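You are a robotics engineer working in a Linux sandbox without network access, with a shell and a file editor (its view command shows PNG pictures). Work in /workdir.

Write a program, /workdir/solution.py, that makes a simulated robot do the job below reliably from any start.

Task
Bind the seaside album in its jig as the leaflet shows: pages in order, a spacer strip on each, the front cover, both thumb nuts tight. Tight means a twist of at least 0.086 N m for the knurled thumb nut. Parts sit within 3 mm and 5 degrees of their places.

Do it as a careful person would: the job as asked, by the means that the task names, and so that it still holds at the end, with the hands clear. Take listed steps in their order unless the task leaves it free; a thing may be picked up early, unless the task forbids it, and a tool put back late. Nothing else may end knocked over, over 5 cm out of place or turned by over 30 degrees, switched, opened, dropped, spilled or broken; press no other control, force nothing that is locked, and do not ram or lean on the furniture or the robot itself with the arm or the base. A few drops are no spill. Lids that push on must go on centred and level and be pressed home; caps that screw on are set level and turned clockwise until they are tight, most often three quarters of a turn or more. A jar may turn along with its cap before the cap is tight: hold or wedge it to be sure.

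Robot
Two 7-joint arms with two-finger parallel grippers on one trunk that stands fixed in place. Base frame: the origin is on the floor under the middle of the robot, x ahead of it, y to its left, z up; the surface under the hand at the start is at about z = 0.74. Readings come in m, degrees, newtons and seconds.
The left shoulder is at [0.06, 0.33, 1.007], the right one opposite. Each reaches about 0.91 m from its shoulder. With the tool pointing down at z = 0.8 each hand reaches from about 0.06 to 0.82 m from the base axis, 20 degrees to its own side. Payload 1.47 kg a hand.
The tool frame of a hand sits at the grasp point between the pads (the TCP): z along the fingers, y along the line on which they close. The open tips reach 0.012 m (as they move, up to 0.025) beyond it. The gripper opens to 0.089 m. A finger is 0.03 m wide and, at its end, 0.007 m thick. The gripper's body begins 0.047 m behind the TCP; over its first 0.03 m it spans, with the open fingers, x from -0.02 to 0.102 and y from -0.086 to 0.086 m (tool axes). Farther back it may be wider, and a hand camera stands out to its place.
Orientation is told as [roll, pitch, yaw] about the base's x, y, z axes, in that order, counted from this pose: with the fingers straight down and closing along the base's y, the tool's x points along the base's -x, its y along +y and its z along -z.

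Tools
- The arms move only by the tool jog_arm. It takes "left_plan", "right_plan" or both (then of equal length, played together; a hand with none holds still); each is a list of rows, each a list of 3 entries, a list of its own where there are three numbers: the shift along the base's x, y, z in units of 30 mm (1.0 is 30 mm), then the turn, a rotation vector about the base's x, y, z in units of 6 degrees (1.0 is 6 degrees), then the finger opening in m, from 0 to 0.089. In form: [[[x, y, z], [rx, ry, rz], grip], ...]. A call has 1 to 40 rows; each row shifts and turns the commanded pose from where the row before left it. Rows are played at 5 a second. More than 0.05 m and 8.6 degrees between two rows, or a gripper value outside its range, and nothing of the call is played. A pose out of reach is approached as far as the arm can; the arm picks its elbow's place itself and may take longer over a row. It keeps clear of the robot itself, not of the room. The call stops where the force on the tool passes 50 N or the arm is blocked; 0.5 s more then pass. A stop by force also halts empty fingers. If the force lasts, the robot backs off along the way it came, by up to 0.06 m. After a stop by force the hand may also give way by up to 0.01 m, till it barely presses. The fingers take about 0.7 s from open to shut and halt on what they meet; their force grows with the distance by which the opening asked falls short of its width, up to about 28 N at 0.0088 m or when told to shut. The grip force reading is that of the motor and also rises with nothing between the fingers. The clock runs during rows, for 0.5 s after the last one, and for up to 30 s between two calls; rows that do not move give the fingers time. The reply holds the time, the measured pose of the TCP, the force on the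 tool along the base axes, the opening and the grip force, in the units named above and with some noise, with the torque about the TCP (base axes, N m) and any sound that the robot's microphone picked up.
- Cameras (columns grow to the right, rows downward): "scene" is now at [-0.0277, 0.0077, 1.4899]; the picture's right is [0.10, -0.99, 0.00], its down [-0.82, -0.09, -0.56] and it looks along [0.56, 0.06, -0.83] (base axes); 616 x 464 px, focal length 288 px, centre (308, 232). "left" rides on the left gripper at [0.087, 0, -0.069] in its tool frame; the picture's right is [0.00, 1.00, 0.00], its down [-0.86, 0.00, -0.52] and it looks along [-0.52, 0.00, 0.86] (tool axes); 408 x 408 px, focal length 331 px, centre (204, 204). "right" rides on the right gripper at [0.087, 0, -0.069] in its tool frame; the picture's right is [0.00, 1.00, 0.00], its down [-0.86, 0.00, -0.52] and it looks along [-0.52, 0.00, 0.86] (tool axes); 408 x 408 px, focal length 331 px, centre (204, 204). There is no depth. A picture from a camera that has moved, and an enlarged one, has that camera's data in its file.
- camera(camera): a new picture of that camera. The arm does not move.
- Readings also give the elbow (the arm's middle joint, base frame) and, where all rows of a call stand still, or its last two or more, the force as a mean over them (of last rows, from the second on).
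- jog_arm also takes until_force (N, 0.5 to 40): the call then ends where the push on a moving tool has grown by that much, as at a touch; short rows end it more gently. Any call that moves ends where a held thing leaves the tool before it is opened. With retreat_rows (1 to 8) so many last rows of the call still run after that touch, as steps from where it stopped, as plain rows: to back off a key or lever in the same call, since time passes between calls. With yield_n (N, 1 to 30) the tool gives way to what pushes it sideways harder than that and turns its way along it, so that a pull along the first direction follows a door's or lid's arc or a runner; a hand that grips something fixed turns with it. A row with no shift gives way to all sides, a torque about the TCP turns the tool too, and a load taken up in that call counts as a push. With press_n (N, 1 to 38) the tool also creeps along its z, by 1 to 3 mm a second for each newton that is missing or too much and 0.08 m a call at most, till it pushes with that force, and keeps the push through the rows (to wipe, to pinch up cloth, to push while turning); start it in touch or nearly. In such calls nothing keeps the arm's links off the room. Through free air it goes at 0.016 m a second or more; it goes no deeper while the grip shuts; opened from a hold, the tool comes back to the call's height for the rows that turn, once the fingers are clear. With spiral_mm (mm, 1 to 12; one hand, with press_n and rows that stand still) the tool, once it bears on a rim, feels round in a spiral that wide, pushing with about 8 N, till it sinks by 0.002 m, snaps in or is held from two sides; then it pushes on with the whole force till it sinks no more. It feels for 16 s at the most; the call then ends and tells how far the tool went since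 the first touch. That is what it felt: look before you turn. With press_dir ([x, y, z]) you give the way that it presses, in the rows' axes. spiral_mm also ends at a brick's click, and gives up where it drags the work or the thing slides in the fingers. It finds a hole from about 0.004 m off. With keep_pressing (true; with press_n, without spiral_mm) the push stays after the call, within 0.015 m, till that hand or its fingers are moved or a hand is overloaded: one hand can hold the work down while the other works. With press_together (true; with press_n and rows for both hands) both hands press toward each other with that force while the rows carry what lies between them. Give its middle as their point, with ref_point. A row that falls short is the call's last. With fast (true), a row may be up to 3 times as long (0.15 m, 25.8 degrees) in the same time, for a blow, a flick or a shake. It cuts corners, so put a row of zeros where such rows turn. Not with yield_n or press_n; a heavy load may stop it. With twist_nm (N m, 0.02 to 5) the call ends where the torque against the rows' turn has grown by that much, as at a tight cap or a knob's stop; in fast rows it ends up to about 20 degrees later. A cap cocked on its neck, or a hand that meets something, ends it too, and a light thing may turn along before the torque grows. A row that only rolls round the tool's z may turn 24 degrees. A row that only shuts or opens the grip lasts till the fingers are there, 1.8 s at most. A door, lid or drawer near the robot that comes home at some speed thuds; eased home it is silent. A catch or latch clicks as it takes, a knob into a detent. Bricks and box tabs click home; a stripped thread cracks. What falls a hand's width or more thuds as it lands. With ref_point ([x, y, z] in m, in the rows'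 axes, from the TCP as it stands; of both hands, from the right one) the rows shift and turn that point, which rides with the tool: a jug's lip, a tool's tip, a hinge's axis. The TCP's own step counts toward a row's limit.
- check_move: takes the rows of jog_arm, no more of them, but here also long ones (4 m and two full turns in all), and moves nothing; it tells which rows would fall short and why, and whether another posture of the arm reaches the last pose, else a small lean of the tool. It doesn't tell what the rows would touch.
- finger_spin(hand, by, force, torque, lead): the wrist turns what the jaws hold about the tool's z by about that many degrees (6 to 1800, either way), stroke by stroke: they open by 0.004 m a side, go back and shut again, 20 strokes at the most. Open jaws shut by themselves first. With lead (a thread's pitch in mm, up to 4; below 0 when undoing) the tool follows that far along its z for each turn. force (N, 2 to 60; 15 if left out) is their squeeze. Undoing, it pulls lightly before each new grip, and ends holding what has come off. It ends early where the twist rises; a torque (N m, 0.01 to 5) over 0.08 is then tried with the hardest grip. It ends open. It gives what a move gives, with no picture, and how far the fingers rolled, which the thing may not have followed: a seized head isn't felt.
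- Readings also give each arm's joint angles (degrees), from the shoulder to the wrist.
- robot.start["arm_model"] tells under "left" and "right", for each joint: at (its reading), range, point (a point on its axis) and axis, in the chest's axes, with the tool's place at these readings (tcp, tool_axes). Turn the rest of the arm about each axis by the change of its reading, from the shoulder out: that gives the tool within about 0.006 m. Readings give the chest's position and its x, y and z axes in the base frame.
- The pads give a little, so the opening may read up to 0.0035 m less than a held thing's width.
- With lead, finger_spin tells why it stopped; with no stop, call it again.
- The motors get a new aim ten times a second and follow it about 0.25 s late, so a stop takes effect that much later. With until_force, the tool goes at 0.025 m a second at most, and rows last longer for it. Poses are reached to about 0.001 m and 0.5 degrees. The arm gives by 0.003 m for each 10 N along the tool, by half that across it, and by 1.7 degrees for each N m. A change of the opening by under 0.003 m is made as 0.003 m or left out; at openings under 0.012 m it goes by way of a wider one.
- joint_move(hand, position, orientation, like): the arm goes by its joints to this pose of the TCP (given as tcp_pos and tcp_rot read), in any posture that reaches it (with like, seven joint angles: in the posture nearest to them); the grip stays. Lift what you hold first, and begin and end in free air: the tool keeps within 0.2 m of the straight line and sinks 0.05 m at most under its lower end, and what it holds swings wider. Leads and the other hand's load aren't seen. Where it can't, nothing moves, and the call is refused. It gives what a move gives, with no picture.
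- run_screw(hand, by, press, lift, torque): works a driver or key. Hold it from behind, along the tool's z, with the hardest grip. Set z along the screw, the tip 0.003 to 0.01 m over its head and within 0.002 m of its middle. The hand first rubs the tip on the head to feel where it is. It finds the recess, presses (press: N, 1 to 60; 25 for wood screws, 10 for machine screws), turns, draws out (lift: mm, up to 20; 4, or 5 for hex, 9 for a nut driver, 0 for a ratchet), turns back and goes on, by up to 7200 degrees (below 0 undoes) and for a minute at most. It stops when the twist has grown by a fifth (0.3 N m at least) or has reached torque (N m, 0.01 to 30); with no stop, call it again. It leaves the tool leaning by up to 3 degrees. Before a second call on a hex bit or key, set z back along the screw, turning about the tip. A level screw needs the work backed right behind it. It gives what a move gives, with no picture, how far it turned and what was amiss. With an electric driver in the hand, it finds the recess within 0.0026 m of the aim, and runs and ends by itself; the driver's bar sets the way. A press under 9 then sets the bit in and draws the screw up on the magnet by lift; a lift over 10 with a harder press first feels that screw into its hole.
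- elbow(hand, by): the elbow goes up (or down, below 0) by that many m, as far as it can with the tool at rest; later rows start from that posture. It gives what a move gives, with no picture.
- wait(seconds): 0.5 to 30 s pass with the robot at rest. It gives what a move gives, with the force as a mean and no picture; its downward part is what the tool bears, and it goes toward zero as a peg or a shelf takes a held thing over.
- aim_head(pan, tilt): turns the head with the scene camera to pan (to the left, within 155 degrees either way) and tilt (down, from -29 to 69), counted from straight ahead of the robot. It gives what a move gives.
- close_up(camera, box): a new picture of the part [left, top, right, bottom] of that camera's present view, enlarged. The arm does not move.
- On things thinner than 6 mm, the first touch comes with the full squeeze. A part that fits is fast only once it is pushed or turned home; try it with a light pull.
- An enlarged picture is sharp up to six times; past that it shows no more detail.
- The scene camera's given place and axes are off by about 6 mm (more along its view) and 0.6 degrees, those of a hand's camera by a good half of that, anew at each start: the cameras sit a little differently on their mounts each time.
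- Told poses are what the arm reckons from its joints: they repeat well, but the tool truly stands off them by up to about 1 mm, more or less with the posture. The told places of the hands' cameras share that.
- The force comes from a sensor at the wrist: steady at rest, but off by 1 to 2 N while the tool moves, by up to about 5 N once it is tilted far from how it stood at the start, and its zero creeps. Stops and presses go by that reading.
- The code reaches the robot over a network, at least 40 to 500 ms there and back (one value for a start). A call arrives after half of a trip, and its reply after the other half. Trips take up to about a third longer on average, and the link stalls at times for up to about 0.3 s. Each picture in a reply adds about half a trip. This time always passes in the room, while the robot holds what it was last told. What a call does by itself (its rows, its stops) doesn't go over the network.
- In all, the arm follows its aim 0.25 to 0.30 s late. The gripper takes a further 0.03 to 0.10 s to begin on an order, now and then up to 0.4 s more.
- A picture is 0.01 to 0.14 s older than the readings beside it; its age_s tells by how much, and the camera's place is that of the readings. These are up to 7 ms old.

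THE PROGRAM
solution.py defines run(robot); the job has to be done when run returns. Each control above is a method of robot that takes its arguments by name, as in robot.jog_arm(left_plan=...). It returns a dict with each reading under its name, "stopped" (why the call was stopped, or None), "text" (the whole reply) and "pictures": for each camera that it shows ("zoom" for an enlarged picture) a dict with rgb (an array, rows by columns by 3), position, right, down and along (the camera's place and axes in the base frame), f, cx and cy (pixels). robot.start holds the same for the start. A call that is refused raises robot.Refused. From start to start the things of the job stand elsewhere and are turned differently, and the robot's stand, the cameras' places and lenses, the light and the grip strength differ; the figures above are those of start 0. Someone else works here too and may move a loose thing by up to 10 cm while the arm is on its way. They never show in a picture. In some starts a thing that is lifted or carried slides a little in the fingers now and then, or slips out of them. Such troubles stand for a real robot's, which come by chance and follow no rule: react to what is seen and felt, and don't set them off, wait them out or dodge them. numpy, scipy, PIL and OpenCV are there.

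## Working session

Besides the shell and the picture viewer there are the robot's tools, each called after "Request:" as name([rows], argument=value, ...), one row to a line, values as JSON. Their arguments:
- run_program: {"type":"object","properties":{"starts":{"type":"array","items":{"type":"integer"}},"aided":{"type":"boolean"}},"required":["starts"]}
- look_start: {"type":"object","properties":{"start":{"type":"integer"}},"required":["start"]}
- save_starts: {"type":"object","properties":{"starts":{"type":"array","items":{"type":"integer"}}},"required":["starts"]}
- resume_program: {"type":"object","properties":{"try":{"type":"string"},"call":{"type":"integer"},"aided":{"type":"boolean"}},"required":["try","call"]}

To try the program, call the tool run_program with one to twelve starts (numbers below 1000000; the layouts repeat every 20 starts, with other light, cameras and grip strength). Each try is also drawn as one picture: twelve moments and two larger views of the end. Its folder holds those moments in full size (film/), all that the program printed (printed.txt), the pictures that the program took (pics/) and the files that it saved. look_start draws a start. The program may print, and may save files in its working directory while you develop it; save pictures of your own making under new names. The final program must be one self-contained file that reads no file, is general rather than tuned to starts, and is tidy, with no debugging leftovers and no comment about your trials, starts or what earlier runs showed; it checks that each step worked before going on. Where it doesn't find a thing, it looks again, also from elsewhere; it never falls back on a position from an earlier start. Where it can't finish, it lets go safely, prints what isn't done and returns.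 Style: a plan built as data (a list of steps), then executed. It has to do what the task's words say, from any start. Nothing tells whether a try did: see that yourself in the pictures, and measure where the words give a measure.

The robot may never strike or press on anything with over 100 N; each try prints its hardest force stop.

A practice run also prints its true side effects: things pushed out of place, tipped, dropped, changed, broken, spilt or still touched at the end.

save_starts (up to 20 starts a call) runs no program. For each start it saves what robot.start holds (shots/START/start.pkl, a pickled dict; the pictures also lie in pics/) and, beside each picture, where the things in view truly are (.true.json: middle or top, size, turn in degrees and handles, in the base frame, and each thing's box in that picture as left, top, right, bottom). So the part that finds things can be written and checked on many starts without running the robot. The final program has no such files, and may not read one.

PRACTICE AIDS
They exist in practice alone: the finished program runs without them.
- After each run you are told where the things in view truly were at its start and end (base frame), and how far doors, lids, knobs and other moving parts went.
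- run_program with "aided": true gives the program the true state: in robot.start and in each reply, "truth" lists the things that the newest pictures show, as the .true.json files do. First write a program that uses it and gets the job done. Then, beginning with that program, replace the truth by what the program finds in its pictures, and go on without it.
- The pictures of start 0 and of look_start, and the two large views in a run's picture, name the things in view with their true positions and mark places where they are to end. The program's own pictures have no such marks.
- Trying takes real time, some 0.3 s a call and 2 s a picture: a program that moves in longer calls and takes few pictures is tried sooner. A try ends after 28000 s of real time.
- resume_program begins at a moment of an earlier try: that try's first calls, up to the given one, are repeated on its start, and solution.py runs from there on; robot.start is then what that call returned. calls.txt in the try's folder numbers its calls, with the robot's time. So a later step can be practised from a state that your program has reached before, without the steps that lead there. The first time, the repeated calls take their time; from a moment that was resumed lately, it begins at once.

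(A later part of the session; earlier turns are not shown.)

```bash
cd /workdir/dev; cat p2_arm.py p3_pic.py
```

```text
# ---------------------------------------------------------------------------------------------
# Moving an arm

FULLY_OPEN = 0.088


def fingertip(opening):
    """How far the fingers reach beyond the tool's point; they swing forward as they shut."""
    return 0.012 + 0.055 * (np.sqrt(1 - (opening / 0.11 - 0.1487) ** 2) - 0.7644)


class Arm:
    def __init__(self, robot, side, readings, room):
        self.robot, self.side, self.readings, self.room = robot, side, readings, room
        self.other = None
        self.opening = self.release_opening = FULLY_OPEN
        self.trail, self.way_out = [], []
        shoulder = robot.start["arm_model"][side]["point"][0]
        self.shoulder = np.add(shoulder, robot.start["chest position"])
        mirror = -1 if side == "left" else 1
        self.joint_signs = np.array([mirror, 1, mirror, -1, mirror, 1, mirror])
        self.joint_zeros = np.array([0, 0, 0, 180, 0, 0, 0])
        self.mount = np.linalg.inv(self.pose) @ Picture(robot.start["pictures"][side]).frame
        self.correction = np.eye(4)
        self.aim = self.pose
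        self.random = np.random.default_rng(0)

    @property
    def pose(self):
        angles = self.readings[self.side + "_tcp_rot"]
        return pose(self.readings[self.side + "_tcp_pos"], rot("xyz", angles) @ TOOL_DOWN)

    @property
    def posture(self):
        told = np.array(self.readings[self.side + "_joint angles"])
        return np.radians(self.joint_zeros + self.joint_signs * told)

    @property
    def width(self):
        return self.readings[self.side + "_gripper_width"]

    @property
    def holds(self):
        return self.width > self.opening + 0.001

    @property
    def twist(self):
        """The torque against a clockwise turn of a tool that points down."""
        return self.readings[self.side + "_ft_torque"][2]

    def call(self, control, **arguments):
        reply = getattr(self.robot, control)(**arguments)
        self.readings.update(reply)
        if control != "wait":
            self.aim = self.pose
        return reply

    # Straight moves

    def rows(self, poses, step):
        rows, here = [], self.aim
        for goal in poses:
            shift, turn = difference(here, goal)
            count = int(max(length(shift) / step, length(turn) / min(8, 400 * step))) + 1
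            rows += [[list(shift / count / 0.03), list(turn / count / 6), self.opening]] * count
            here = goal
        return rows

    def play(self, poses, step, rest, **guards):
        """Plays straight moves and then rows at rest; tells why they were stopped, or None."""
        goal = poses[-1] if poses else self.aim
        rows = self.rows(poses, step) + [[[0, 0, 0], [0, 0, 0], self.opening]] * rest
        for first in range(0, len(rows), 40):
            reply = self.call("jog_arm", **{self.side + "_plan": rows[first:first + 40]}, **guards)
            if reply["stopped"]:
                return reply["stopped"]
        # Very small turns are not played at once, so the turn asked for is kept as the aim.
        if length(difference(self.pose, goal)[1]) < 2:
            self.aim = pose(self.pose[:3, 3], goal[:3, :3])
        return None

    def move(self, *poses, step=0.03):
        stopped = poses and self.play(poses, step, 1)
        if stopped:
            raise Trouble(f"the {self.side} arm was stopped: {stopped}")

    def settle(self, goal):
        """A short move, repeated till the tool stands exactly over its goal."""
        for _ in range(3):
            self.move(goal, step=0.004)
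            if length(difference(self.pose, goal)[0][:2]) < 0.0003:
                return

    def feel(self, goal, force=3, step=0.001):
        """Moves slowly toward a pose; True if a touch of that force ended the move."""
        return bool(self.play([goal], step, 1, until_force=force))

    def grip(self, opening):
        self.opening = opening
        self.play([], 0, 2)

    # Holding things. The trail leads from where the held thing was taken to where it is now; the
    # way out leads the open fingers from between the parts into free air.

    def enter(self, grasp, back, opening, slack=0.002):
        """Brings the open fingers round a thing, feeling their way for the last stretch."""
        before = grasp @ pose((0, 0, -back))
        self.grip(opening)
        self.release_opening, self.way_out = opening, [self.aim]
        self.move(before)
        self.way_out.insert(0, before)
        if self.feel(grasp, 3.5, 0.003):
            if length(difference(self.pose, grasp)[0]) > slack:
                raise Trouble("the fingers do not go round the part")
            self.move(self.aim @ pose((0, 0, -0.0005)))

    def lift(self, opening, height):
        """Shuts the fingers and lifts what is between them; tells where it was taken."""
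        self.grip(opening)
        taken_at = self.pose
        if not self.holds:
            raise Trouble("the fingers shut on nothing")
        if self.feel(shifted(self.aim, (0, 0, 0.015)), 15, 0.005):
            raise Trouble("the part does not come along")
        self.trail = [taken_at, shifted(taken_at, (0, 0, height))]
        self.move(self.trail[-1], step=0.025)
        return taken_at

    def carry(self, *poses):
        for goal in poses:
            self.move(goal, step=0.025)
            self.trail.append(goal)
        self.check_hold()

    def check_hold(self):
        if not self.holds:
            raise Trouble("the part has left the fingers")

    def hand_over(self, opening, *way_out):
        """Notes that the held thing is where it belongs, and how the fingers are to leave it."""
        self.trail, self.release_opening, self.way_out = [], opening, list(way_out)

    def retreat(self):
        """Sets down what is still being carried where it was taken, opens and draws back."""
        trail, self.trail = self.trail, []
        if trail:
            blocked = self.play(trail[:0:-1], 0.02, 1)
            if blocked or not self.holds:
                self.way_out = [self.aim]
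            if self.holds:
                self.feel(shifted(self.aim, (0, 0, -0.3)) if blocked else trail[0], 3, 0.004)
        if self.way_out:
            for extra in (0, 0.005, 0.01):
                self.grip(self.release_opening + extra)
                if self.width > self.release_opening - 0.003:
                    break
            else:
                raise Trouble("the fingers do not open")
            self.move(self.way_out[0], step=0.006)
            self.move(*self.way_out[1:])
            self.way_out = []

    # Moves by the joints

    def margins(self, postures, at_work=False):
        """For each posture, the least gap to the room, to the robot and to the joints' ends."""
        centres = ball_centres(self.shoulder, postures)
        first, second = BALL_PAIRS
        own = np.linalg.norm(centres[:, first] - centres[:, second], axis=2)
        own -= BALL_RADIUS[first] + BALL_RADIUS[second]
        theirs = ball_centres(self.other.shoulder, self.other.posture[None])[0]
        square = (centres ** 2).sum(2)[..., None] + (theirs ** 2).sum(1) - 2 * centres @ theirs.T
        other = (np.sqrt(abs(square)) - BALL_RADIUS).min(2) - BALL_RADIUS
        ends = 0.4 * np.minimum(postures - JOINT_LOW, JOINT_HIGH - postures)
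        return np.hstack([self.room.gaps(centres, at_work), own, other, ends]).min(1)

    def track_margins(self, postures, poses):
        """The least margin along straight moves through the poses, from each posture."""
        track = follow(self.shoulder, postures, poses)
        margins = np.array([self.margins(one, at_work=True).min() for one in track])
        jerk = abs(np.diff(track, axis=1)).max(axis=(1, 2), initial=0)
        return np.minimum(margins, 0.2 * (np.radians(30) - jerk))

    def best_postures(self, goal, onward):
        """Postures at a pose from which the onward poses can be followed, the best first."""
        postures = postures_for(self.shoulder, goal)
        if len(postures):
            postures = postures[self.margins(postures, at_work=True) > 0.005]
        if not len(postures):
            return postures
        margins = self.track_margins(postures, onward)
        elbow_height = link_frames(self.shoulder, postures)[0][:, 4, 2]
        upright = np.maximum(np.radians(10) - abs(postures[:, 1]), 0)
        way = np.linalg.norm(postures - self.posture, axis=1)
        merit = np.minimum(margins, 0.05) + 0.03 * elbow_height - 0.002 * way - 0.05 * upright
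        order = np.argsort(-merit)
        return postures[order[margins[order] > 0.005]]

    def is_free(self, start, end, least):
        """Whether the straight line in joint space keeps the margin, or no less than its ends."""
        parts = np.linspace(0, 1, int(abs(end - start).max() / 0.04) + 2)
        margins = self.margins(start + np.outer(parts, end - start))
        return margins.min() >= min(least, margins[0] - 0.001, margins[-1] - 0.001)

    def route(self, start, end):
        """Postures to pass on a free way from start to end, or None."""
        for least in (0.04, 0.02, 0.008):
            if self.is_free(start, end, least):
                return [end]
            for count in (1, 2):
                parts = np.arange(1, count + 1)[:, None] / (count + 1)
                for spread in np.linspace(0.15, 1.0, 150):
                    way = start + parts * (end - start) + self.random.normal(0, spread, (count, 7))
                    legs = zip([start, *way], [*way, end])
                    if (self.margins(way).min() > least and abs(way[:, 1]).min() > 0.17
                            and all(self.is_free(a, b, least) for a, b in legs)):
                        return [*way, end]
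        return None

    def swing(self, end):
        """Goes by the joints to a posture, in legs that keep the tool near a straight line.

        Tells whether the arm took the postures that were meant.
        """
        line = np.linspace(self.posture, end, 13)
        poses = tool_poses(self.shoulder, line)
        points = np.array([one[:3, 3] for one in poses])
        bow = np.linalg.norm(points - np.linspace(points[0], points[-1], 13), axis=1).max()
        sag = min(points[0, 2], points[-1, 2]) - points[:, 2].min()
        if bow > 0.16 or sag > 0.04:
            # With the upper arm upright, a pose does not tell the first and third joints apart.
            halfway = max(line[[6, 5, 7, 4, 8]], key=lambda posture: min(abs(posture[1]), 0.2))
            return self.swing(halfway) and self.swing(end)
        angles = Rotation.from_matrix(poses[-1][:3, :3] @ TOOL_DOWN).as_euler("xyz", degrees=True)
        like = (np.degrees(end) - self.joint_zeros) * self.joint_signs
        try:
            reply = self.call("joint_move", hand=self.side, position=list(points[-1]),
                              orientation=list(angles), like=list(like))
        except self.robot.Refused:
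            return False
        if reply["stopped"]:
            raise Trouble(f"the {self.side} arm was stopped: {reply['stopped']}")
        return abs(self.posture - end).max() < np.radians(25)

    def reach(self, goal, onward=()):
        """Goes through free air to a pose, in a posture that suits the straight moves to come."""
        postures = self.best_postures(goal, onward)
        for attempt in range(5):
            ends = np.roll(postures, -attempt, axis=0)[::2][:6]
            way = next(filter(None, (self.route(self.posture, end) for end in ends)), None)
            if way is None:
                break
            all(self.swing(posture) for posture in way)
            if (length(difference(self.pose, goal)[0]) < 0.01
                    and self.track_margins(self.posture[None], [goal, *onward])[0] > 0.003):
                return
        raise Trouble(f"the {self.side} arm finds no free way to {goal[:3, 3].round(3)}")

    def glide(self, *poses, onward=()):
        """Straight moves where the present posture allows them, else a move by the joints."""
        if self.track_margins(self.posture[None], [*poses, *onward])[0] > 0.015:
            self.move(*poses)
        else:
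            self.reach(poses[-1], onward)

    # The hand's camera

    def viewing(self, eye, yaw, lean=0):
        """The tool pose that puts the camera at a place, looking down or leaning forward."""
        axes = rot("z", yaw + 90) @ rot("x", 180 + lean)
        return pose(eye, axes) @ np.linalg.inv(self.mount)

    def look(self, at=None, margin=0.01):
        """A picture from the hand's camera; with points, an enlarged one of them."""
        if at is None:
            data = self.robot.camera(camera=self.side)["pictures"][self.side]
        else:
            whole = Picture(self.robot.start["pictures"][self.side])
            whole.frame = self.pose @ self.mount @ self.correction
            reply = self.robot.close_up(camera=self.side, box=whole.box_round(at, margin))
            data = reply["pictures"]["zoom"]
        return Picture(data, self.correction)

# ---------------------------------------------------------------------------------------------
# Pictures


EDGE = 4.0


class Picture:
    def __init__(self, data, correction=np.eye(4)):
        self.rgb = np.asarray(data["rgb"], np.float32)
        self.size = np.array(self.rgb.shape[1::-1])
        self.focal, self.centre = data["f"], np.array([data["cx"], data["cy"]])
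        axes = np.column_stack([data["right"], data["down"], data["along"]])
        self.frame = pose(data["position"], Rotation.from_matrix(axes).as_matrix()) @ correction

    @property
    def eye(self):
        return self.frame[:3, 3]

    def project(self, points):
        local = apply(np.linalg.inv(self.frame), points)
        return self.centre + self.focal * local[..., :2] / np.maximum(local[..., 2:], 1e-3)

    def shows(self, points):
        pixels = self.project(points)
        return np.all((pixels > 1) & (pixels < self.size - 1), axis=-1)

    def sample(self, points):
        """The colours at a two-dimensional array of points."""
        pixels = (self.project(points) - 0.5).astype(np.float32)
        return cv2.remap(self.rgb, pixels, None, cv2.INTER_CUBIC,
                         borderMode=cv2.BORDER_REPLICATE).clip(0, 255)

    def box_round(self, points, margin):
        """The box, of the picture's own shape, that shows these points with a margin."""
        points = np.atleast_2d(points)
        pixels = self.project(points)
        pad = self.focal * margin / length(points.mean(0) - self.eye)
        part = np.clip(((np.ptp(pixels, axis=0) + 2 * pad) / self.size).max(), 1 / 6, 0.95)
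        span = self.size * part
        corner = np.clip((pixels.min(0) + pixels.max(0) - span) / 2, 0, self.size - span)
        return [int(value) for value in (*corner, *(corner.astype(int) + span))]


class Patch:
    """A rectangle round the origin of a plane, as a picture shows it, on a square grid."""

    def __init__(self, picture, plane, half, pitch):
        x, y = np.mgrid[-half[0]:half[0]:pitch, -half[1]:half[1]:pitch]
        self.pitch = pitch
        self.local = np.dstack([x, y, np.zeros_like(x)])
        self.points = apply(plane, self.local)
        self.seen = picture.shows(self.points)
        self.rgb = picture.sample(self.points)

    def blur(self, values, sigma):
        return cv2.GaussianBlur(np.float32(values), (0, 0), sigma / self.pitch)

    def rings(self, radius):
        """For each point, how well colour edges run round it at this radius (1 at best)."""
        smooth = self.blur(self.rgb, 0.8 * self.pitch)
        along, across = np.gradient(smooth, axis=(0, 1))
        xx, yy, xy = (along * along).sum(2), (across * across).sum(2), (along * across).sum(2)
        norm = xx + yy + EDGE ** 2
        reach = int(radius / self.pitch) + 4
        x, y = np.mgrid[-reach:reach + 1, -reach:reach + 1]
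        ring = np.exp(-0.5 * (np.hypot(x, y) - radius / self.pitch) ** 2)
        ring, angle = ring / ring.sum(), 2 * np.arctan2(y, x)
        return self.seen * (cv2.filter2D((xx - yy) / norm, -1, ring * np.cos(angle))
                            + cv2.filter2D(2 * xy / norm, -1, ring * np.sin(angle)))

    def peaks(self, score, apart, least):
        """The places and heights of the peaks of a score, the highest first."""
        tops = score == ndimage.maximum_filter(score, int(apart / self.pitch) | 1)
        rows, columns = np.nonzero((tops & (score > least))[1:-1, 1:-1])
        rows, columns = rows + 1, columns + 1
        heights, places = score[rows, columns], self.points[rows, columns]
        for down, right in ((1, 0), (0, 1)):
            before, after = score[rows - down, columns - right], score[rows + down, columns + right]
            part = (after - before) / (4 * heights - 2 * before - 2 * after + 1e-9)
            places = places + np.outer(part, self.points[down, right] - self.points[0, 0])
        order = np.argsort(-heights)[:60]
        return places[order], heights[order]
```

```bash
cd /workdir/dev; cat p4_find.py
```

```text
def shares(rgb):
    """The shares of red, green and blue in each colour."""
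    return np.moveaxis(rgb / (rgb.sum(-1, keepdims=True) + 20), -1, 0)


def hue_and_saturation(rgb):
    hsv = cv2.cvtColor(np.float32(rgb).reshape(-1, 1, 3), cv2.COLOR_RGB2HSV).reshape(np.shape(rgb))
    return hsv[..., 0], hsv[..., 1]


def hue_gap(first, second):
    return abs((first - second + 180) % 360 - 180)


def find_back_cover(picture):
    """The jig's frame, roughly: a blue rectangle with green mat before it. None if unseen."""
    patch = Patch(picture, pose((0.55, 0, BENCH_Z + JIG_HEIGHT)), (0.4, 0.5), 0.002)
    red, green, blue = shares(patch.rgb * 150 / picture.rgb.mean((0, 1)))
    for least in (0.08, 0.06, 0.04):
        is_blue = patch.seen & (blue - np.maximum(red, green) > least)
        is_mat = (green - red > 0.04) & ~is_blue
        cover = ndimage.uniform_filter(np.float32(is_blue), (60, 79))
        before = np.roll(ndimage.uniform_filter(np.float32(is_mat), (30, 120)), 62, axis=0)
        score = cover * before
        if score.max() < 0.5:
            continue
        labels = ndimage.label(ndimage.binary_opening(is_blue, iterations=2))[0]
        peak = patch.local.reshape(-1, 3)[score.argmax()]
        near = np.linalg.norm(patch.local - peak, axis=2) < 0.11
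        blob = near & (labels == np.bincount(labels[near & (labels > 0)]).argmax())
        middle, sides, angle = cv2.minAreaRect(np.float32(patch.points[blob, :2]))
        if np.allclose(sorted(sides), (COVER.width, COVER.length), atol=0.02):
            return pose((*middle, BENCH_Z + JIG_HEIGHT), rot("z", (angle + 45) % 90 - 45))
    return None


def find_bench_end(picture, jig):
    """How far to the right the bench's wood is seen to go; the wall stands no nearer."""
    patch = Patch(picture, pose(jig[:3, 3] + (0.08, -0.7, -JIG_HEIGHT)), (0.25, 0.35), 0.004)
    red, _, blue = shares(patch.rgb)
    warmth = patch.blur(red - blue, 0.003)
    beside_mat = np.percentile(warmth[:, -20:], 85)
    is_wood = (patch.seen & (warmth > 0.75 * beside_mat)).mean(0) > 0.1
    end = np.nonzero(~ndimage.binary_dilation(is_wood, iterations=2))[0].max(initial=0)
    return patch.points[0, end, 1] + 0.025


LEAFLET = pose((0.26, 0, 0.095), rot("y", -54))


def find_page_order(picture, jig):
    """The pages in the order in which the leaflet's drawings show their colours, or None."""
    patch = Patch(picture, jig @ LEAFLET, (0.2, 0.3), 0.001)
    paper = np.median(patch.rgb[100:-100, 150:-150], axis=(0, 1))
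    hue, saturation = hue_and_saturation(patch.blur(patch.rgb / paper, 0.0007))
    labels, _ = ndimage.label(patch.seen & (saturation > 0.17))
    drawings = np.bincount(labels.ravel()) * patch.pitch ** 2 < 0.006
    drawings[np.r_[0, labels[0], labels[-1], labels[:, 0], labels[:, -1]]] = False
    places = {}
    for page in PAGES:
        match = drawings[labels] * saturation * np.exp(-(hue_gap(hue, page.hue) / 12) ** 2)
        found, _ = patch.peaks(patch.blur(match, 0.015), 0.05, 0.02)
        if not len(found):
            return None
        up, left, _ = apply(np.linalg.inv(jig @ LEAFLET), found[0])
        places[page] = -5 * up - left
    if np.diff(sorted(places.values())).min() < 0.09:
        return None
    return sorted(PAGES, key=places.get)


def find_circles(picture, plane, half, radius, least):
    """The centres and scores of circles that lie in a rectangle of a plane, the clearest first."""
    pixel = length(plane[:3, 3] - picture.eye) / picture.focal
    pitch = np.clip(0.8 * pixel, radius / 25, radius / 8)
    patch = Patch(picture, plane, np.add(half, radius), pitch)
    return patch.peaks(patch.rings(radius), radius, least)


def find_pairs(picture, plane, half, radius, slack, least=0.6):
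    """Pairs of circles that are as far apart as the posts, the clearest first."""
    centres, scores = find_circles(picture, plane, half, radius, least)
    pairs = [[a, b] for a, b in combinations(range(len(centres)), 2)
             if abs(length(centres[a] - centres[b]) - SPACING) < slack]
    pairs.sort(key=lambda pair: -scores[pair].sum())
    return [centres[pair][np.argsort(centres[pair] @ plane[:3, 0])] for pair in pairs]


def at_true_range(picture, pair):
    """A pair of circles, moved along the lines of sight till its spacing is right."""
    return picture.eye + (pair - picture.eye) * SPACING / length(pair[1] - pair[0])


def pair_frame(pair, normal=UP):
    along = (pair[1] - pair[0]) / length(pair[1] - pair[0])
    return pose(pair.mean(0), np.column_stack([along, np.cross(normal, along), normal]))


def colours_at(picture, frame, half):
    """A list of the colours in a small rectangle round a frame's origin."""
    return Patch(picture, frame, half, min(half) / 4).rgb.reshape(-1, 3)


def find_strips(picture, plane, half, slack, least):
    """The frames of spacer strips that lie near a plane: two holes with plain brown between."""
    strips = []
    for pair in find_pairs(picture, plane, half, HOLE_RADIUS, slack, least):
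        strip = pair_frame(at_true_range(picture, pair))
        dark, usual, light = np.percentile(colours_at(picture, strip, (0.027, 0.006)),
                                           (5, 50, 95), axis=0)
        if usual[0] > usual[2] and (light - dark).sum() < 0.4 * usual.sum():
            strips.append(strip)
    return strips


def find_nuts(picture, plane, half, least=0.65):
    """The frames of the brass or glinting tops of nuts that stand with their tops in a plane."""
    nuts = []
    for centre in find_circles(picture, plane, half, NUT_TOP_RADIUS, least)[0]:
        nut = pose(centre, plane[:3, :3])
        red, _, blue = np.median(colours_at(picture, nut, (0.005, 0.005)), axis=0)
        if red > min(1.1 * blue, 240):
            nuts.append(nut)
    return nuts


def find_top_layer(picture, spine):
    """Whether a strip lies uppermost between the posts, and the colour of the card beside it."""
    between = np.median(colours_at(picture, spine, (0.022, 0.005)), axis=0)
    beside = np.median(colours_at(picture, spine @ pose((0, -0.016, 0)), (0.03, 0.003)), axis=0)
    differs = abs(np.log((between + 5) / (beside + 5))).max() > 0.11
    print("top", between, beside, np.log((between + 5) / (beside + 5)), hue_and_saturation(beside))
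    return differs and between[0] > between[2], beside


def has_colour(rgb, card):
    hue, saturation = hue_and_saturation(rgb)
    return saturation < 0.08 or hue_gap(hue, card.hue) < 35


def find_slots(picture, jig, count):
    """The frames of the rack's evenly spaced slots, from the near ends of their wooden bars."""
    plane = jig @ pose((-SLOT_LENGTH / 2, -0.24, SLOT_TOP))
    patch = Patch(picture, plane, (0.025, 0.14), 0.0004)
    red, green, _ = shares(patch.rgb)
    redness = patch.blur(red - green, 0.0004)
    wood = np.clip((redness - np.median(redness[:25]) - 0.03) / 0.05, 0, 1)
    end = np.gradient(wood[:, 125:-50].mean(1)).argmax()
    rise = np.gradient(wood[end + 3:end + 15].mean(0))
    across, eye = patch.local[0, :, 1], apply(np.linalg.inv(plane), picture.eye)
    # From aside, a bar's foot shows beside its top.
    foot = eye[1] + (across - eye[1]) * eye[2] / (eye[2] + SLOT_TOP - MAT)
    fit = (np.interp(np.minimum(across, foot) - SLOT_WIDTH / 2, across, rise)
           - np.interp(np.maximum(across, foot) + SLOT_WIDTH / 2, across, rise))
    rows = [first - gap * np.arange(count)
            for first in across[across > 0.05] for gap in np.arange(0.035, 0.055, 0.0001)]
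    fits = np.interp(rows, across, fit)
    best = fits.sum(1).argmax()
    print("slots", fits[best], apply(plane, [(patch.local[end, 0, 0] + 0.062, y, 0) for y in rows[best]])[:, :2].T.ravel())
    if fits[best].min() < 0.1:
        return None
    middle = patch.local[end, 0, 0] + SLOT_LENGTH / 2
    return [plane @ pose((middle, y, MAT - SLOT_TOP)) for y in rows[best]]


def find_cards(picture, slots, cards):
    """The slot's number for each card, by the colours of the margins. None if one is amiss."""
    x, z = np.mgrid[-0.052:-0.045:0.001, 0.122:0.138:0.001]
    band = np.dstack([x, np.zeros_like(x), z])
    colours = np.array([np.median(picture.sample(apply(slot, band)), axis=(0, 1))
                        for slot in slots.values()])
    gaps = hue_gap(hue_and_saturation(colours)[0], np.array([[card.hue] for card in cards]))
    _, chosen = linear_sum_assignment(gaps ** 2)
    print("cards", hue_and_saturation(colours), chosen)
    if not all(map(has_colour, colours[chosen], cards)):
        return None
    return {card: list(slots)[index] for card, index in zip(cards, chosen)}
```

```bash
cd /workdir/dev; cat p5_job.py
```

```text
# ---------------------------------------------------------------------------------------------
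# The job

NEAR, FAR = 0, 1
CARD_TILT = rot("x", -13)
SURE_TWIST, AMPLE_TWIST = 1.2 * TIGHT, 1.5 * TIGHT

# Shifts of a view for a second and third look, and of a part that rests on a post's tip. The
# latter run along the hand camera's line of sight, where it judges worst.
OTHER_VIEWS = [(0, 0, 0), (0.02, 0.02, 0.01), (-0.02, 0.02, 0.02)]
NUDGES = [0, 0.001, -0.001, 0.002, -0.002]

# Where on the board to look for loose parts: where they belong, then all round.
STRIP_PLACES = [(0, 0.13), (0, 0.27), (0.08, 0.27), (0, 0.4), (-0.12, 0.27), (-0.12, 0.1)]
NUT_PLACES = [(-0.08, 0.15), (-0.08, 0.3), (0.03, 0.1), (0.03, 0.3), (-0.16, 0.1), (-0.16, 0.3)]


def card_grip(card):
    """The tool's pose in a card's frame: the pads take the margin at its side."""
    axes = rot("z", -24) @ np.array([[-1, 0, 0], [0, 0, 1], [0, 1, 0]])
    along = 0.091 - card.length / 2 - POST_OFFSET
    return pose((-card.width / 2 - 0.0105, along, -card.thickness / 2), axes)


def above(frame, height, ahead=0.0):
    """The left hand's working pose over a frame: fingers down, camera on the far side."""
    return frame @ hand_down((ahead, 0, height), 180)


class Binder:
    def __init__(self, robot):
        self.robot, self.room, readings = robot, Room(), dict(robot.start)
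        self.left = Arm(robot, "left", readings, self.room)
        self.right = Arm(robot, "right", readings, self.room)
        self.left.other, self.right.other = self.right, self.left
        centres = ball_centres(self.right.shoulder, self.right.posture[None])[0]
        self.room.wall_y = self.known_free_y = (centres[:, 1] - BALL_RADIUS).min()
        self.jig = self.posts = self.wall_offset = self.order = None
        self.posts_found = self.calibrated = self.rack_is_known = False
        self.slots, self.slot_of = None, {}
        self.top = None
        self.nuts, self.twists = {NEAR: None, FAR: None}, {NEAR: 0, FAR: 0}

    def set_posts(self, posts):
        self.posts = posts
        self.jig = posts @ pose((0, -POST_OFFSET, -POST_HEIGHT))
        self.room.wall_y = min(self.jig[1, 3] + self.wall_offset, self.known_free_y)
        self.room.boxes = [(self.jig, (-0.066, -0.085, -0.04), (0.066, 0.085, 0.035)),
                           (self.jig, (-0.066, -0.32, -0.04), (0.066, -0.12, 0.13)),
                           (self.jig, (0.16, -0.3, -0.04), (0.37, 0.3, 0.235))]

    def recover(self):
        for arm in (self.right, self.left):
            arm.retreat()

    def park_hands(self):
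        self.recover()
        self.right.reach(self.jig @ pose((-0.05, -0.46, 0.27), rot("y", -24) @ TOOL_DOWN))
        self.left.glide(self.jig @ hand_down((-0.06, 0.36, 0.2), 180))

    def hands_are_clear(self):
        return all(not arm.holds and length(arm.pose[:3, 3] - self.jig[:3, 3]) > 0.3
                   for arm in (self.left, self.right))

    # Looking and touching

    def scene_pictures(self):
        """Pictures from the head: as it stands, then turned to either side."""
        for pan in (None, 0, 20, -20):
            if pan is not None:
                self.robot.aim_head(pan=pan, tilt=50)
            yield Picture(self.robot.camera(camera="scene")["pictures"]["scene"])

    def search(self, view, find, onward=()):
        """What `find` sees with the left hand at a pose, else from beside it."""
        for aside in OTHER_VIEWS:
            self.left.glide(shifted(view, aside), onward=onward)
            found = find()
            if found:
                return found
        return None

    def search_board(self, places, find, what):
        """The loose part that is nearest to the posts, in the first view that shows one."""
        self.left.grip(FULLY_OPEN)
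        for place in places:
            spot = self.jig @ pose((*place, 0))
            try:
                self.left.glide(above(spot, 0.185, 0.025),
                                onward=[above(spot, 0.03), above(self.posts, 0.04)])
            except Trouble:
                self.left.glide(above(spot, 0.185, 0.025))
            parts = find(self.left.look(), spot)
            if parts:
                return min(parts, key=lambda part: length(part[:3, 3] - self.posts[:3, 3]))
        raise Trouble(f"no {what} is in sight")

    def touch(self, surface, doubt):
        """The height of a surface, felt with the shut fingers; they end back where they were."""
        left, reach = self.left, fingertip(0)
        left.grip(0)
        left.hand_over(FULLY_OPEN, left.aim)
        left.move(above(surface, reach + doubt))
        touched = left.feel(above(surface, reach - doubt))
        height = left.pose[2, 3] - reach
        left.move(*left.way_out)
        left.retreat()
        if not touched:
            raise Trouble("the fingers do not feel what was seen")
        return height

    def see_tips(self, reach, slack):
        """A picture of the posts and the places of their tips in it, or None."""
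        picture = self.left.look(apply(self.posts, PAIR), reach + 0.006)
        half = (SPACING / 2 + reach, reach)
        for pair in find_pairs(picture, self.posts, half, TIP_RADIUS, slack):
            if (pair[1] - pair[0]) @ self.posts[:3, 0] > 0.85 * SPACING:
                return picture, pair
        return None

    def measure_posts(self, view):
        """Takes the posts' place anew, as the camera sees it from there; gives the picture."""
        seen = self.search(view, lambda: self.see_tips(0.005, 0.001) or self.see_tips(0.03, 0.001))
        if not seen:
            raise Trouble("the posts' tips do not show")
        print("posts", (apply(np.linalg.inv(self.posts), seen[1]) - PAIR)[:, :2].ravel() * 1000)
        self.set_posts(pair_frame(seen[1]))
        return seen[0]

    def watching(self):
        """Where the left hand stands while the right one threads a card."""
        return self.posts @ self.left.viewing((0, 0.035, 0.17), 90, 4)

    def over_posts(self):
        return self.posts @ hand_down((-0.035, -0.01, 0.06), 180)

    # Getting to know the bench

    def find_jig(self):
        for picture in self.scene_pictures():
            jig = find_back_cover(picture)
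            if jig is not None:
                self.wall_offset = find_bench_end(picture, jig) - jig[1, 3]
                return self.set_posts(jig @ pose((0, POST_OFFSET, POST_HEIGHT)))
        self.left.glide(shifted(self.left.pose, (-0.05, 0.12, 0.1)))
        self.right.glide(shifted(self.right.pose, (-0.05, 0, 0.15)))
        raise Trouble("the jig is not in sight")

    def read_leaflet(self):
        self.park_hands()
        corners = [(x, y, 0) for x in (-0.17, 0.17) for y in (-0.27, 0.27)]
        for whole in self.scene_pictures():
            box = whole.box_round(apply(self.jig @ LEAFLET, corners), 0.02)
            zoom = self.robot.close_up(camera="scene", box=box)["pictures"]["zoom"]
            self.order = find_page_order(Picture(zoom), self.jig)
            if self.order:
                return
        self.order = self.search(self.jig @ self.left.viewing((-0.09, 0, 0.35), 0, -54),
                                 lambda: find_page_order(self.left.look(), self.jig))

    def find_posts(self):
        """Finds the posts' tips by sight and their height by a touch on the back cover."""
        seen = self.search(self.watching(), lambda: self.see_tips(0.035, 0.009))
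        if not seen:
            raise Trouble("the posts are not in sight")
        posts = pair_frame(at_true_range(*seen))
        self.set_posts(shifted(posts, (0, 0, self.posts[2, 3] - posts[2, 3])))
        spot = self.jig @ pose((0, 0.04, 0), rot("z", -90))
        self.left.glide(above(spot, 0.1), onward=[above(spot, 0.02)])
        error = self.touch(spot, 0.02) - spot[2, 3]
        self.set_posts(shifted(self.posts, (0, 0, error)))
        self.left.correction = pose((0, 0, posts[2, 3] - self.posts[2, 3]))
        print("face", self.jig[2, 3], self.left.correction[2, 3])
        self.posts_found = True

    def calibrate(self):
        """Fits the left camera's mount and the posts' place to views from several sides."""
        left, sightings = self.left, []
        views = [self.posts @ hand_down((0, 0.055, 0.07), 90), self.watching(),
                 self.posts @ hand_down((-0.025, 0.025, 0.08), 135),
                 self.posts @ left.viewing((0, 0, 0.15), 180), self.over_posts()]
        for view in views:
            seen = self.search(view, lambda: self.see_tips(0.014, 0.004))
            if seen:
                sightings.append((seen[0].frame, apply(np.linalg.inv(seen[0].frame), seen[1])))

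        def unpack(values):
            turn = Rotation.from_rotvec(values[3:6], degrees=True).as_matrix()
            return (pose(values[:3] / 1000, turn),
                    self.posts @ pose((*values[6:8] / 1000, 0), rot("z", values[8])))

        def misses(values):
            correction, posts = unpack(values)
            rows = [values[:3] / 3.5, values[3:6] / 0.35]
            for frame, seen in sightings:
                true = apply(np.linalg.inv(frame @ correction) @ posts, PAIR)
                rows.append((seen * true[:, 2:] / seen[:, 2:] - true)[:, :2].ravel() / 0.00025)
            return np.concatenate(rows)

        fit = least_squares(misses, np.zeros(9), loss="soft_l1", f_scale=2)
        print("calibration", len(sightings), fit.x, abs(fit.fun[6:]).max() / 4)
        if len(sightings) < 4 or np.median(abs(fit.fun)) > 2:
            raise Trouble("the views of the posts do not agree")
        correction, posts = unpack(fit.x)
        left.correction = left.correction @ correction
        print("correction", left.correction.ravel().tolist())
        self.set_posts(posts)
        self.calibrated = True

    def read_rack(self, cards):
        """Finds the slots, and in which of them each of these cards stands."""
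        left = self.left
        ends = apply(self.jig, [(-0.065, -0.11, SLOT_TOP), (-0.065, -0.35, SLOT_TOP)])
        self.slots = self.search(self.jig @ left.viewing((-0.066, -0.23, 0.29), 180),
                                 lambda: find_slots(left.look(ends), self.jig, len(PAGES) + 1))
        if not self.slots:
            raise Trouble("the rack's slots do not show")
        emptied = [number for card, number in self.slot_of.items() if card not in cards]
        filled = {number: slot for number, slot in enumerate(self.slots) if number not in emptied}
        found = self.search(self.jig @ left.viewing((-0.08, -0.05, 0.27), 90, 35),
                            lambda: find_cards(left.look(), filled, cards))
        if not found:
            raise Trouble("the cards are not seen in the rack")
        self.slot_of.update(found)

    # The stack. Its top is known only from the newest look at it.

    def cards_from(self, level):
        return [*self.order, COVER][level:]

    def look_at_stack(self, view, height):
        self.top = None
        picture = self.measure_posts(view)
        self.top = find_top_layer(picture, self.posts @ pose((0, 0, height - POST_HEIGHT)))

    def card_is_on(self, level):
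        card = self.cards_from(level)[0]
        self.look_at_stack(self.over_posts(), LAYER * level + card.thickness)
        is_strip, colour = self.top
        self.rack_is_known = not is_strip and has_colour(colour, card)
        return self.rack_is_known

    def strip_is_on(self, level):
        self.look_at_stack(self.watching(), LAYER * (level + 1))
        return self.top[0]

    # Pages and cover

    def card_at(self, height):
        """A held card's frame with its holes over the posts, so high above their tips."""
        return self.posts @ pose((0, 0, height), CARD_TILT)

    def add_card(self, level):
        right, card = self.right, self.cards_from(level)[0]
        if not self.rack_is_known:
            self.read_rack(self.cards_from(level))
        self.rack_is_known = False
        self.measure_posts(self.watching())
        hold = card_grip(card)
        standing = pose((0, card.thickness / 2, card.length / 2 - POST_OFFSET), rot("x", -90))
        grasp = self.slots[self.slot_of[card]] @ standing @ hold
        before, lifted = grasp @ pose((0, 0, -0.04)), shifted(grasp, (0, 0, 0.18))
        carry = [self.card_at(0.115) @ pose((0, -0.01, 0)) @ hold, self.card_at(0.016) @ hold]
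        bottom = max(-0.008, LAYER * level + 0.0075 - POST_HEIGHT)
        away = pose((0, 0, -0.033))
        right.glide(shifted(before, (0, 0, 0.1)),
                    onward=[before, grasp, lifted, *carry, self.card_at(bottom) @ hold @ away])
        right.enter(grasp, 0.04, 0.018)
        right.lift(0, 0.18)
        right.carry(*carry)
        self.thread_card(hold, bottom)
        aside = right.aim @ away
        right.hand_over(0.015, aside, shifted(aside, (0, 0, 0.1)), lifted)
        right.retreat()

    def thread_card(self, hold, bottom):
        """Steers the held card's holes over the posts by sight and lowers it on them."""
        right = self.right
        for nudge in NUDGES:
            for height in (0.016, 0.008):
                right.move(self.card_at(height) @ hold, step=0.005)
                hold = self.measure_card(hold)
            aside = (nudge, 0, 0)
            right.settle(shifted(self.card_at(0.005) @ hold, aside))
            touched = right.feel(shifted(self.card_at(bottom) @ hold, aside))
            right.check_hold()
            if not touched:
                return
        raise Trouble("the card does not go on the posts")

    def measure_card(self, hold):
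        """The right hand's pose in the frame of its card, from the card's holes."""
        expected = self.right.pose @ np.linalg.inv(hold)
        for reach in (0.02, 0.045):
            picture = self.left.look(apply(expected, PAIR), reach)
            half = (SPACING / 2 + reach, reach)
            pairs = find_pairs(picture, expected, half, HOLE_RADIUS, 0.004)
            if pairs:
                seen = pair_frame(at_true_range(picture, pairs[0]), expected[:3, 2])
                print("card", *difference(expected, seen), "to posts", *difference(self.posts, seen))
                return np.linalg.inv(seen) @ self.right.pose
        raise Trouble("the card's holes do not show")

    # Spacer strips and nuts

    def lower_on(self, place, hold, hover, deepest, enough):
        """Lowers what the left hand holds on to a place, trying to either side where it sticks.

        Heights are those of the part's frame above the place. Tells the height that it came to.
        """
        left = self.left
        for nudge in NUDGES:
            left.settle(place @ pose((nudge, 0, hover)) @ hold)
            left.feel(place @ pose((nudge, 0, deepest)) @ hold, 3.5)
            left.check_hold()
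            height = (left.pose @ np.linalg.inv(hold))[2, 3] - place[2, 3]
            print("lowered", nudge, height, deepest, enough)
            if height < enough:
                return height
            left.move(shifted(left.aim, (0, 0, hover - height)), step=0.004)
        raise Trouble("the part does not go on the posts")

    def loose_strips(self, picture, spot):
        strips = find_strips(picture, spot @ pose((0, 0, STRIP_TOP)), (0.15, 0.17), 0.01, 0.7)
        return [strip for strip in strips
                if length(difference(strip, self.posts)[0][:2]) > 0.008]

    def add_strip(self, level):
        left = self.left
        if not self.top or self.top[0]:
            raise Trouble("the page is not seen to be bare")
        self.top = None
        rough = self.search_board(STRIP_PLACES, self.loose_strips, "spacer strip")
        hold = above(np.eye(4), fingertip(STRIP_WIDTH) - STRIP_THICKNESS - 0.004)

        def look():
            picture = left.look(apply(rough, PAIR), 0.02)
            return find_strips(picture, rough, (0.055, 0.02), 0.004, 0.6)

        strips = self.search(above(rough, 0.08), look,
                             onward=[rough @ hold, above(rough, 0.09), above(self.posts, 0.01)])
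        if not strips:
            raise Trouble("the spacer strip is no longer where it was")
        print("strip at", rough[:3, 3], strips[0][:3, 3], heading(strips[0][:3, 0]))
        left.enter(strips[0] @ hold, 0.012, 0.034, slack=0.0055)
        hold = np.linalg.inv(strips[0]) @ left.lift(0.016, self.posts[2, 3] + 0.03 - rough[2, 3])
        left.carry(self.posts @ pose((0, 0, 0.018)) @ hold)
        expected = left.pose @ np.linalg.inv(hold)
        picture = left.look(apply(expected, PAIR), 0.02)
        pairs = find_pairs(picture, expected, (0.055, 0.005), HOLE_RADIUS, 0.005, 0.4)
        if not pairs:
            raise Trouble("the strip's holes do not show")
        seen = pair_frame(pairs[0], expected[:3, 2])
        print("strip", *difference(expected, seen), length(pairs[0][0] - pairs[0][1]))
        seat = LAYER * (level + 1) - POST_HEIGHT
        hold = np.linalg.inv(seen) @ left.pose
        self.lower_on(self.posts, hold, 0.006, seat - 0.001, seat + 0.007)
        left.move(shifted(left.aim, (0, 0, 0.0015)), step=0.002)
        left.hand_over(0.026, shifted(left.aim, (0, 0, 0.02)), shifted(left.aim, (0, 0, 0.07)))
        left.retreat()
        left.grip(FULLY_OPEN)

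    def floor_at(self, point):
        """The height, in the jig's frame, of what lies under a point: cover, mat or bench."""
        place = apply(np.linalg.inv(self.jig), point)[:2]
        if np.all(abs(place) < (COVER.width / 2, COVER.length / 2)):
            return ALBUM_TOP
        return MAT if np.all(abs(place - MAT_MIDDLE) < MAT_HALF) else -JIG_HEIGHT

    def loose_nuts(self, picture, spot):
        tips = apply(self.posts, PAIR)
        return [nut for floor in (MAT, ALBUM_TOP, -JIG_HEIGHT)
                for nut in find_nuts(picture, spot @ pose((0, 0, floor + NUT_HEIGHT)), (0.13, 0.15))
                if self.floor_at(nut[:3, 3]) == floor
                and np.linalg.norm((tips - nut[:3, 3])[:, :2], axis=1).min() > 0.012]

    def set_nut(self, side):
        """Fetches a nut and sets it on a post; it stays in the fingers."""
        left, post = self.left, self.posts @ pose(PAIR[side])
        rough = self.search_board(NUT_PLACES, self.loose_nuts, "nut")
        hold = above(np.eye(4), fingertip(NUT_WIDTH) - 0.01)
        nuts = self.search(above(rough, 0.07),
                           lambda: find_nuts(left.look(rough[:3, 3], 0.025), rough, (0.015, 0.015)),
                           onward=[rough @ hold, above(rough, 0.1), above(post, 0.02)])
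        if not nuts:
            raise Trouble("the nut is no longer where it was")
        print("nut at", rough[:3, 3], nuts[0][:3, 3])
        left.enter(nuts[0] @ hold, 0.015, 0.04)
        hold = np.linalg.inv(nuts[0]) @ left.lift(0.011, post[2, 3] + 0.04 - rough[2, 3])
        left.carry(post @ pose((0, 0, NUT_HEIGHT + 0.018)) @ hold)
        expected = left.pose @ np.linalg.inv(hold)
        picture = left.look([expected[:3, 3], post[:3, 3]], 0.015)
        nuts = find_nuts(picture, expected, (0.012, 0.003), 0.5)
        tips, _ = find_circles(picture, post, (0.003, 0.003), TIP_RADIUS, 0.55)
        if not nuts:
            raise Trouble("the nut does not show in the fingers")
        print("nut", (nuts[0][:3, 3] - expected[:3, 3]) * 1000, "post", (tips - post[:3, 3]) * 1000)
        if len(tips):
            post = pose(tips[0], post[:3, :3])
        self.lower_on(post, np.linalg.inv(nuts[0]) @ left.pose, NUT_HEIGHT + 0.003,
                      NUT_HEIGHT - 0.008, NUT_HEIGHT - 0.003)
        left.hand_over(0.034, shifted(left.aim, (0, 0, 0.06)))

    def nut_is_down(self, side):
        """Finds the nut on a post by sight and touch, and tells whether it sits on the cover."""
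        left, self.nuts[side] = self.left, None
        seated = self.posts @ pose(PAIR[side] + (0, 0, ALBUM_TOP + NUT_HEIGHT - POST_HEIGHT))

        def look():
            picture = left.look(seated[:3, 3], 0.025)
            return picture if find_nuts(picture, seated, (0.008, 0.004), 0.5) else None

        picture = self.search(above(seated, 0.06, -0.02), look, onward=[above(seated, 0.01)])
        if not picture:
            return False
        excess = self.touch(seated, 0.012) - seated[2, 3]
        nuts = find_nuts(picture, shifted(seated, (0, 0, excess)), (0.008, 0.004), 0.5)
        self.nuts[side] = nuts[0] if nuts else seated
        print("nut excess", excess, (self.nuts[side][:3, 3] - seated[:3, 3]) * 1000)
        return abs(excess) < 0.002

    def go_round_nut(self, side):
        nut = self.nuts[side]
        grasp = above(nut, fingertip(NUT_WIDTH) - 0.009)
        self.left.glide(above(nut, 0.06), onward=[grasp])
        self.left.enter(grasp, 0.015, 0.034)
        self.left.settle(grasp)

    def screw_nut(self, side):
        left = self.left
        if self.nuts[side] is None:
            self.set_nut(side)
        else:
            self.go_round_nut(side)
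        wrist = left.posture[6]
        for _ in range(3):
            if left.call("finger_spin", hand="left", by=1080, lead=NUT_PITCH_MM,
                         torque=AMPLE_TWIST)["stopped"]:
                break
        left.opening = left.release_opening
        left.move(shifted(left.aim, (0, 0, 0.05)))
        left.way_out = []
        unwind = np.degrees(wrist - left.posture[6])
        left.move(*[left.aim @ pose(axes=rot("z", unwind * part)) for part in (0.5, 1)])
        left.grip(FULLY_OPEN)

    def tighten(self, side):
        """Turns a nut on in small steps and notes the twist that it is felt to bear."""
        left = self.left
        if not self.nut_is_down(side):
            raise Trouble("the nut does not sit on the cover")
        self.go_round_nut(side)
        idle = []
        for _ in range(5):
            left.call("wait", seconds=0.5)
            idle.append(left.twist)
        left.grip(0)
        left.check_hold()
        felt = [0]
        while len(felt) < 14 and self.twists[side] < AMPLE_TWIST:
            if left.play([left.aim @ pose(axes=rot("z", 5))], 0.02, 0):
                break
            felt.append(left.twist - np.mean(idle))
            self.twists[side] = max(self.twists[side], np.mean(felt[-2:]))
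        print("! twist", np.round(idle, 2), np.round(felt, 2), round(self.twists[side], 3))
        left.retreat()

    def is_tight(self, side):
        return self.twists[side] > SURE_TWIST


# ---------------------------------------------------------------------------------------------
# The plan

TRIES = 4


@dataclass(frozen=True)
class Step:
    name: str
    do: Callable
    worked: Callable


def make_plan(job):
    plan = [Step("finding the jig", job.find_jig, lambda: job.jig is not None),
            Step("reading the leaflet", job.read_leaflet, lambda: job.order),
            Step("finding the posts", job.find_posts, lambda: job.posts_found),
            Step("calibrating the hand camera", job.calibrate, lambda: job.calibrated)]

    def add(name, do, worked, which):
        plan.append(Step(name, partial(do, which), partial(worked, which)))

    for level in range(len(PAGES)):
        add(f"page {level + 1}", job.add_card, job.card_is_on, level)
        add(f"spacer strip {level + 1}", job.add_strip, job.strip_is_on, level)
    add("the front cover", job.add_card, job.card_is_on, len(PAGES))
    for side, name in ((FAR, "far"), (NEAR, "near")):
        add(f"screwing on the {name} nut", job.screw_nut, job.nut_is_down, side)
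    for side, name in ((FAR, "far"), (NEAR, "near")):
        add(f"tightening the {name} nut", job.tighten, job.is_tight, side)
    return plan + [Step("taking the hands away", job.park_hands, job.hands_are_clear)]


def run(robot):
    job = Binder(robot)
    plan = make_plan(job)

    def guarded(name, action):
        """The action's result, or None after telling its trouble."""
        try:
            return action()
        except (Trouble, robot.Refused) as trouble:
            print(f"{name}: {trouble}")
            return None

    for number, step in enumerate(plan):
        for _ in range(TRIES):
            print("==", step.name)
            guarded(step.name, step.do)
            guarded(step.name, job.recover)
            if guarded(step.name, step.worked):
                break
        else:
            if job.jig is not None:
                guarded("giving up", job.park_hands)
            print("Not done:", ", ".join(step.name for step in plan[number:]))
            return
    print("The album is bound; its nuts bore twists of",
          " and ".join(f"{twist:.3f}" for twist in job.twists.values()), "N m.")
```

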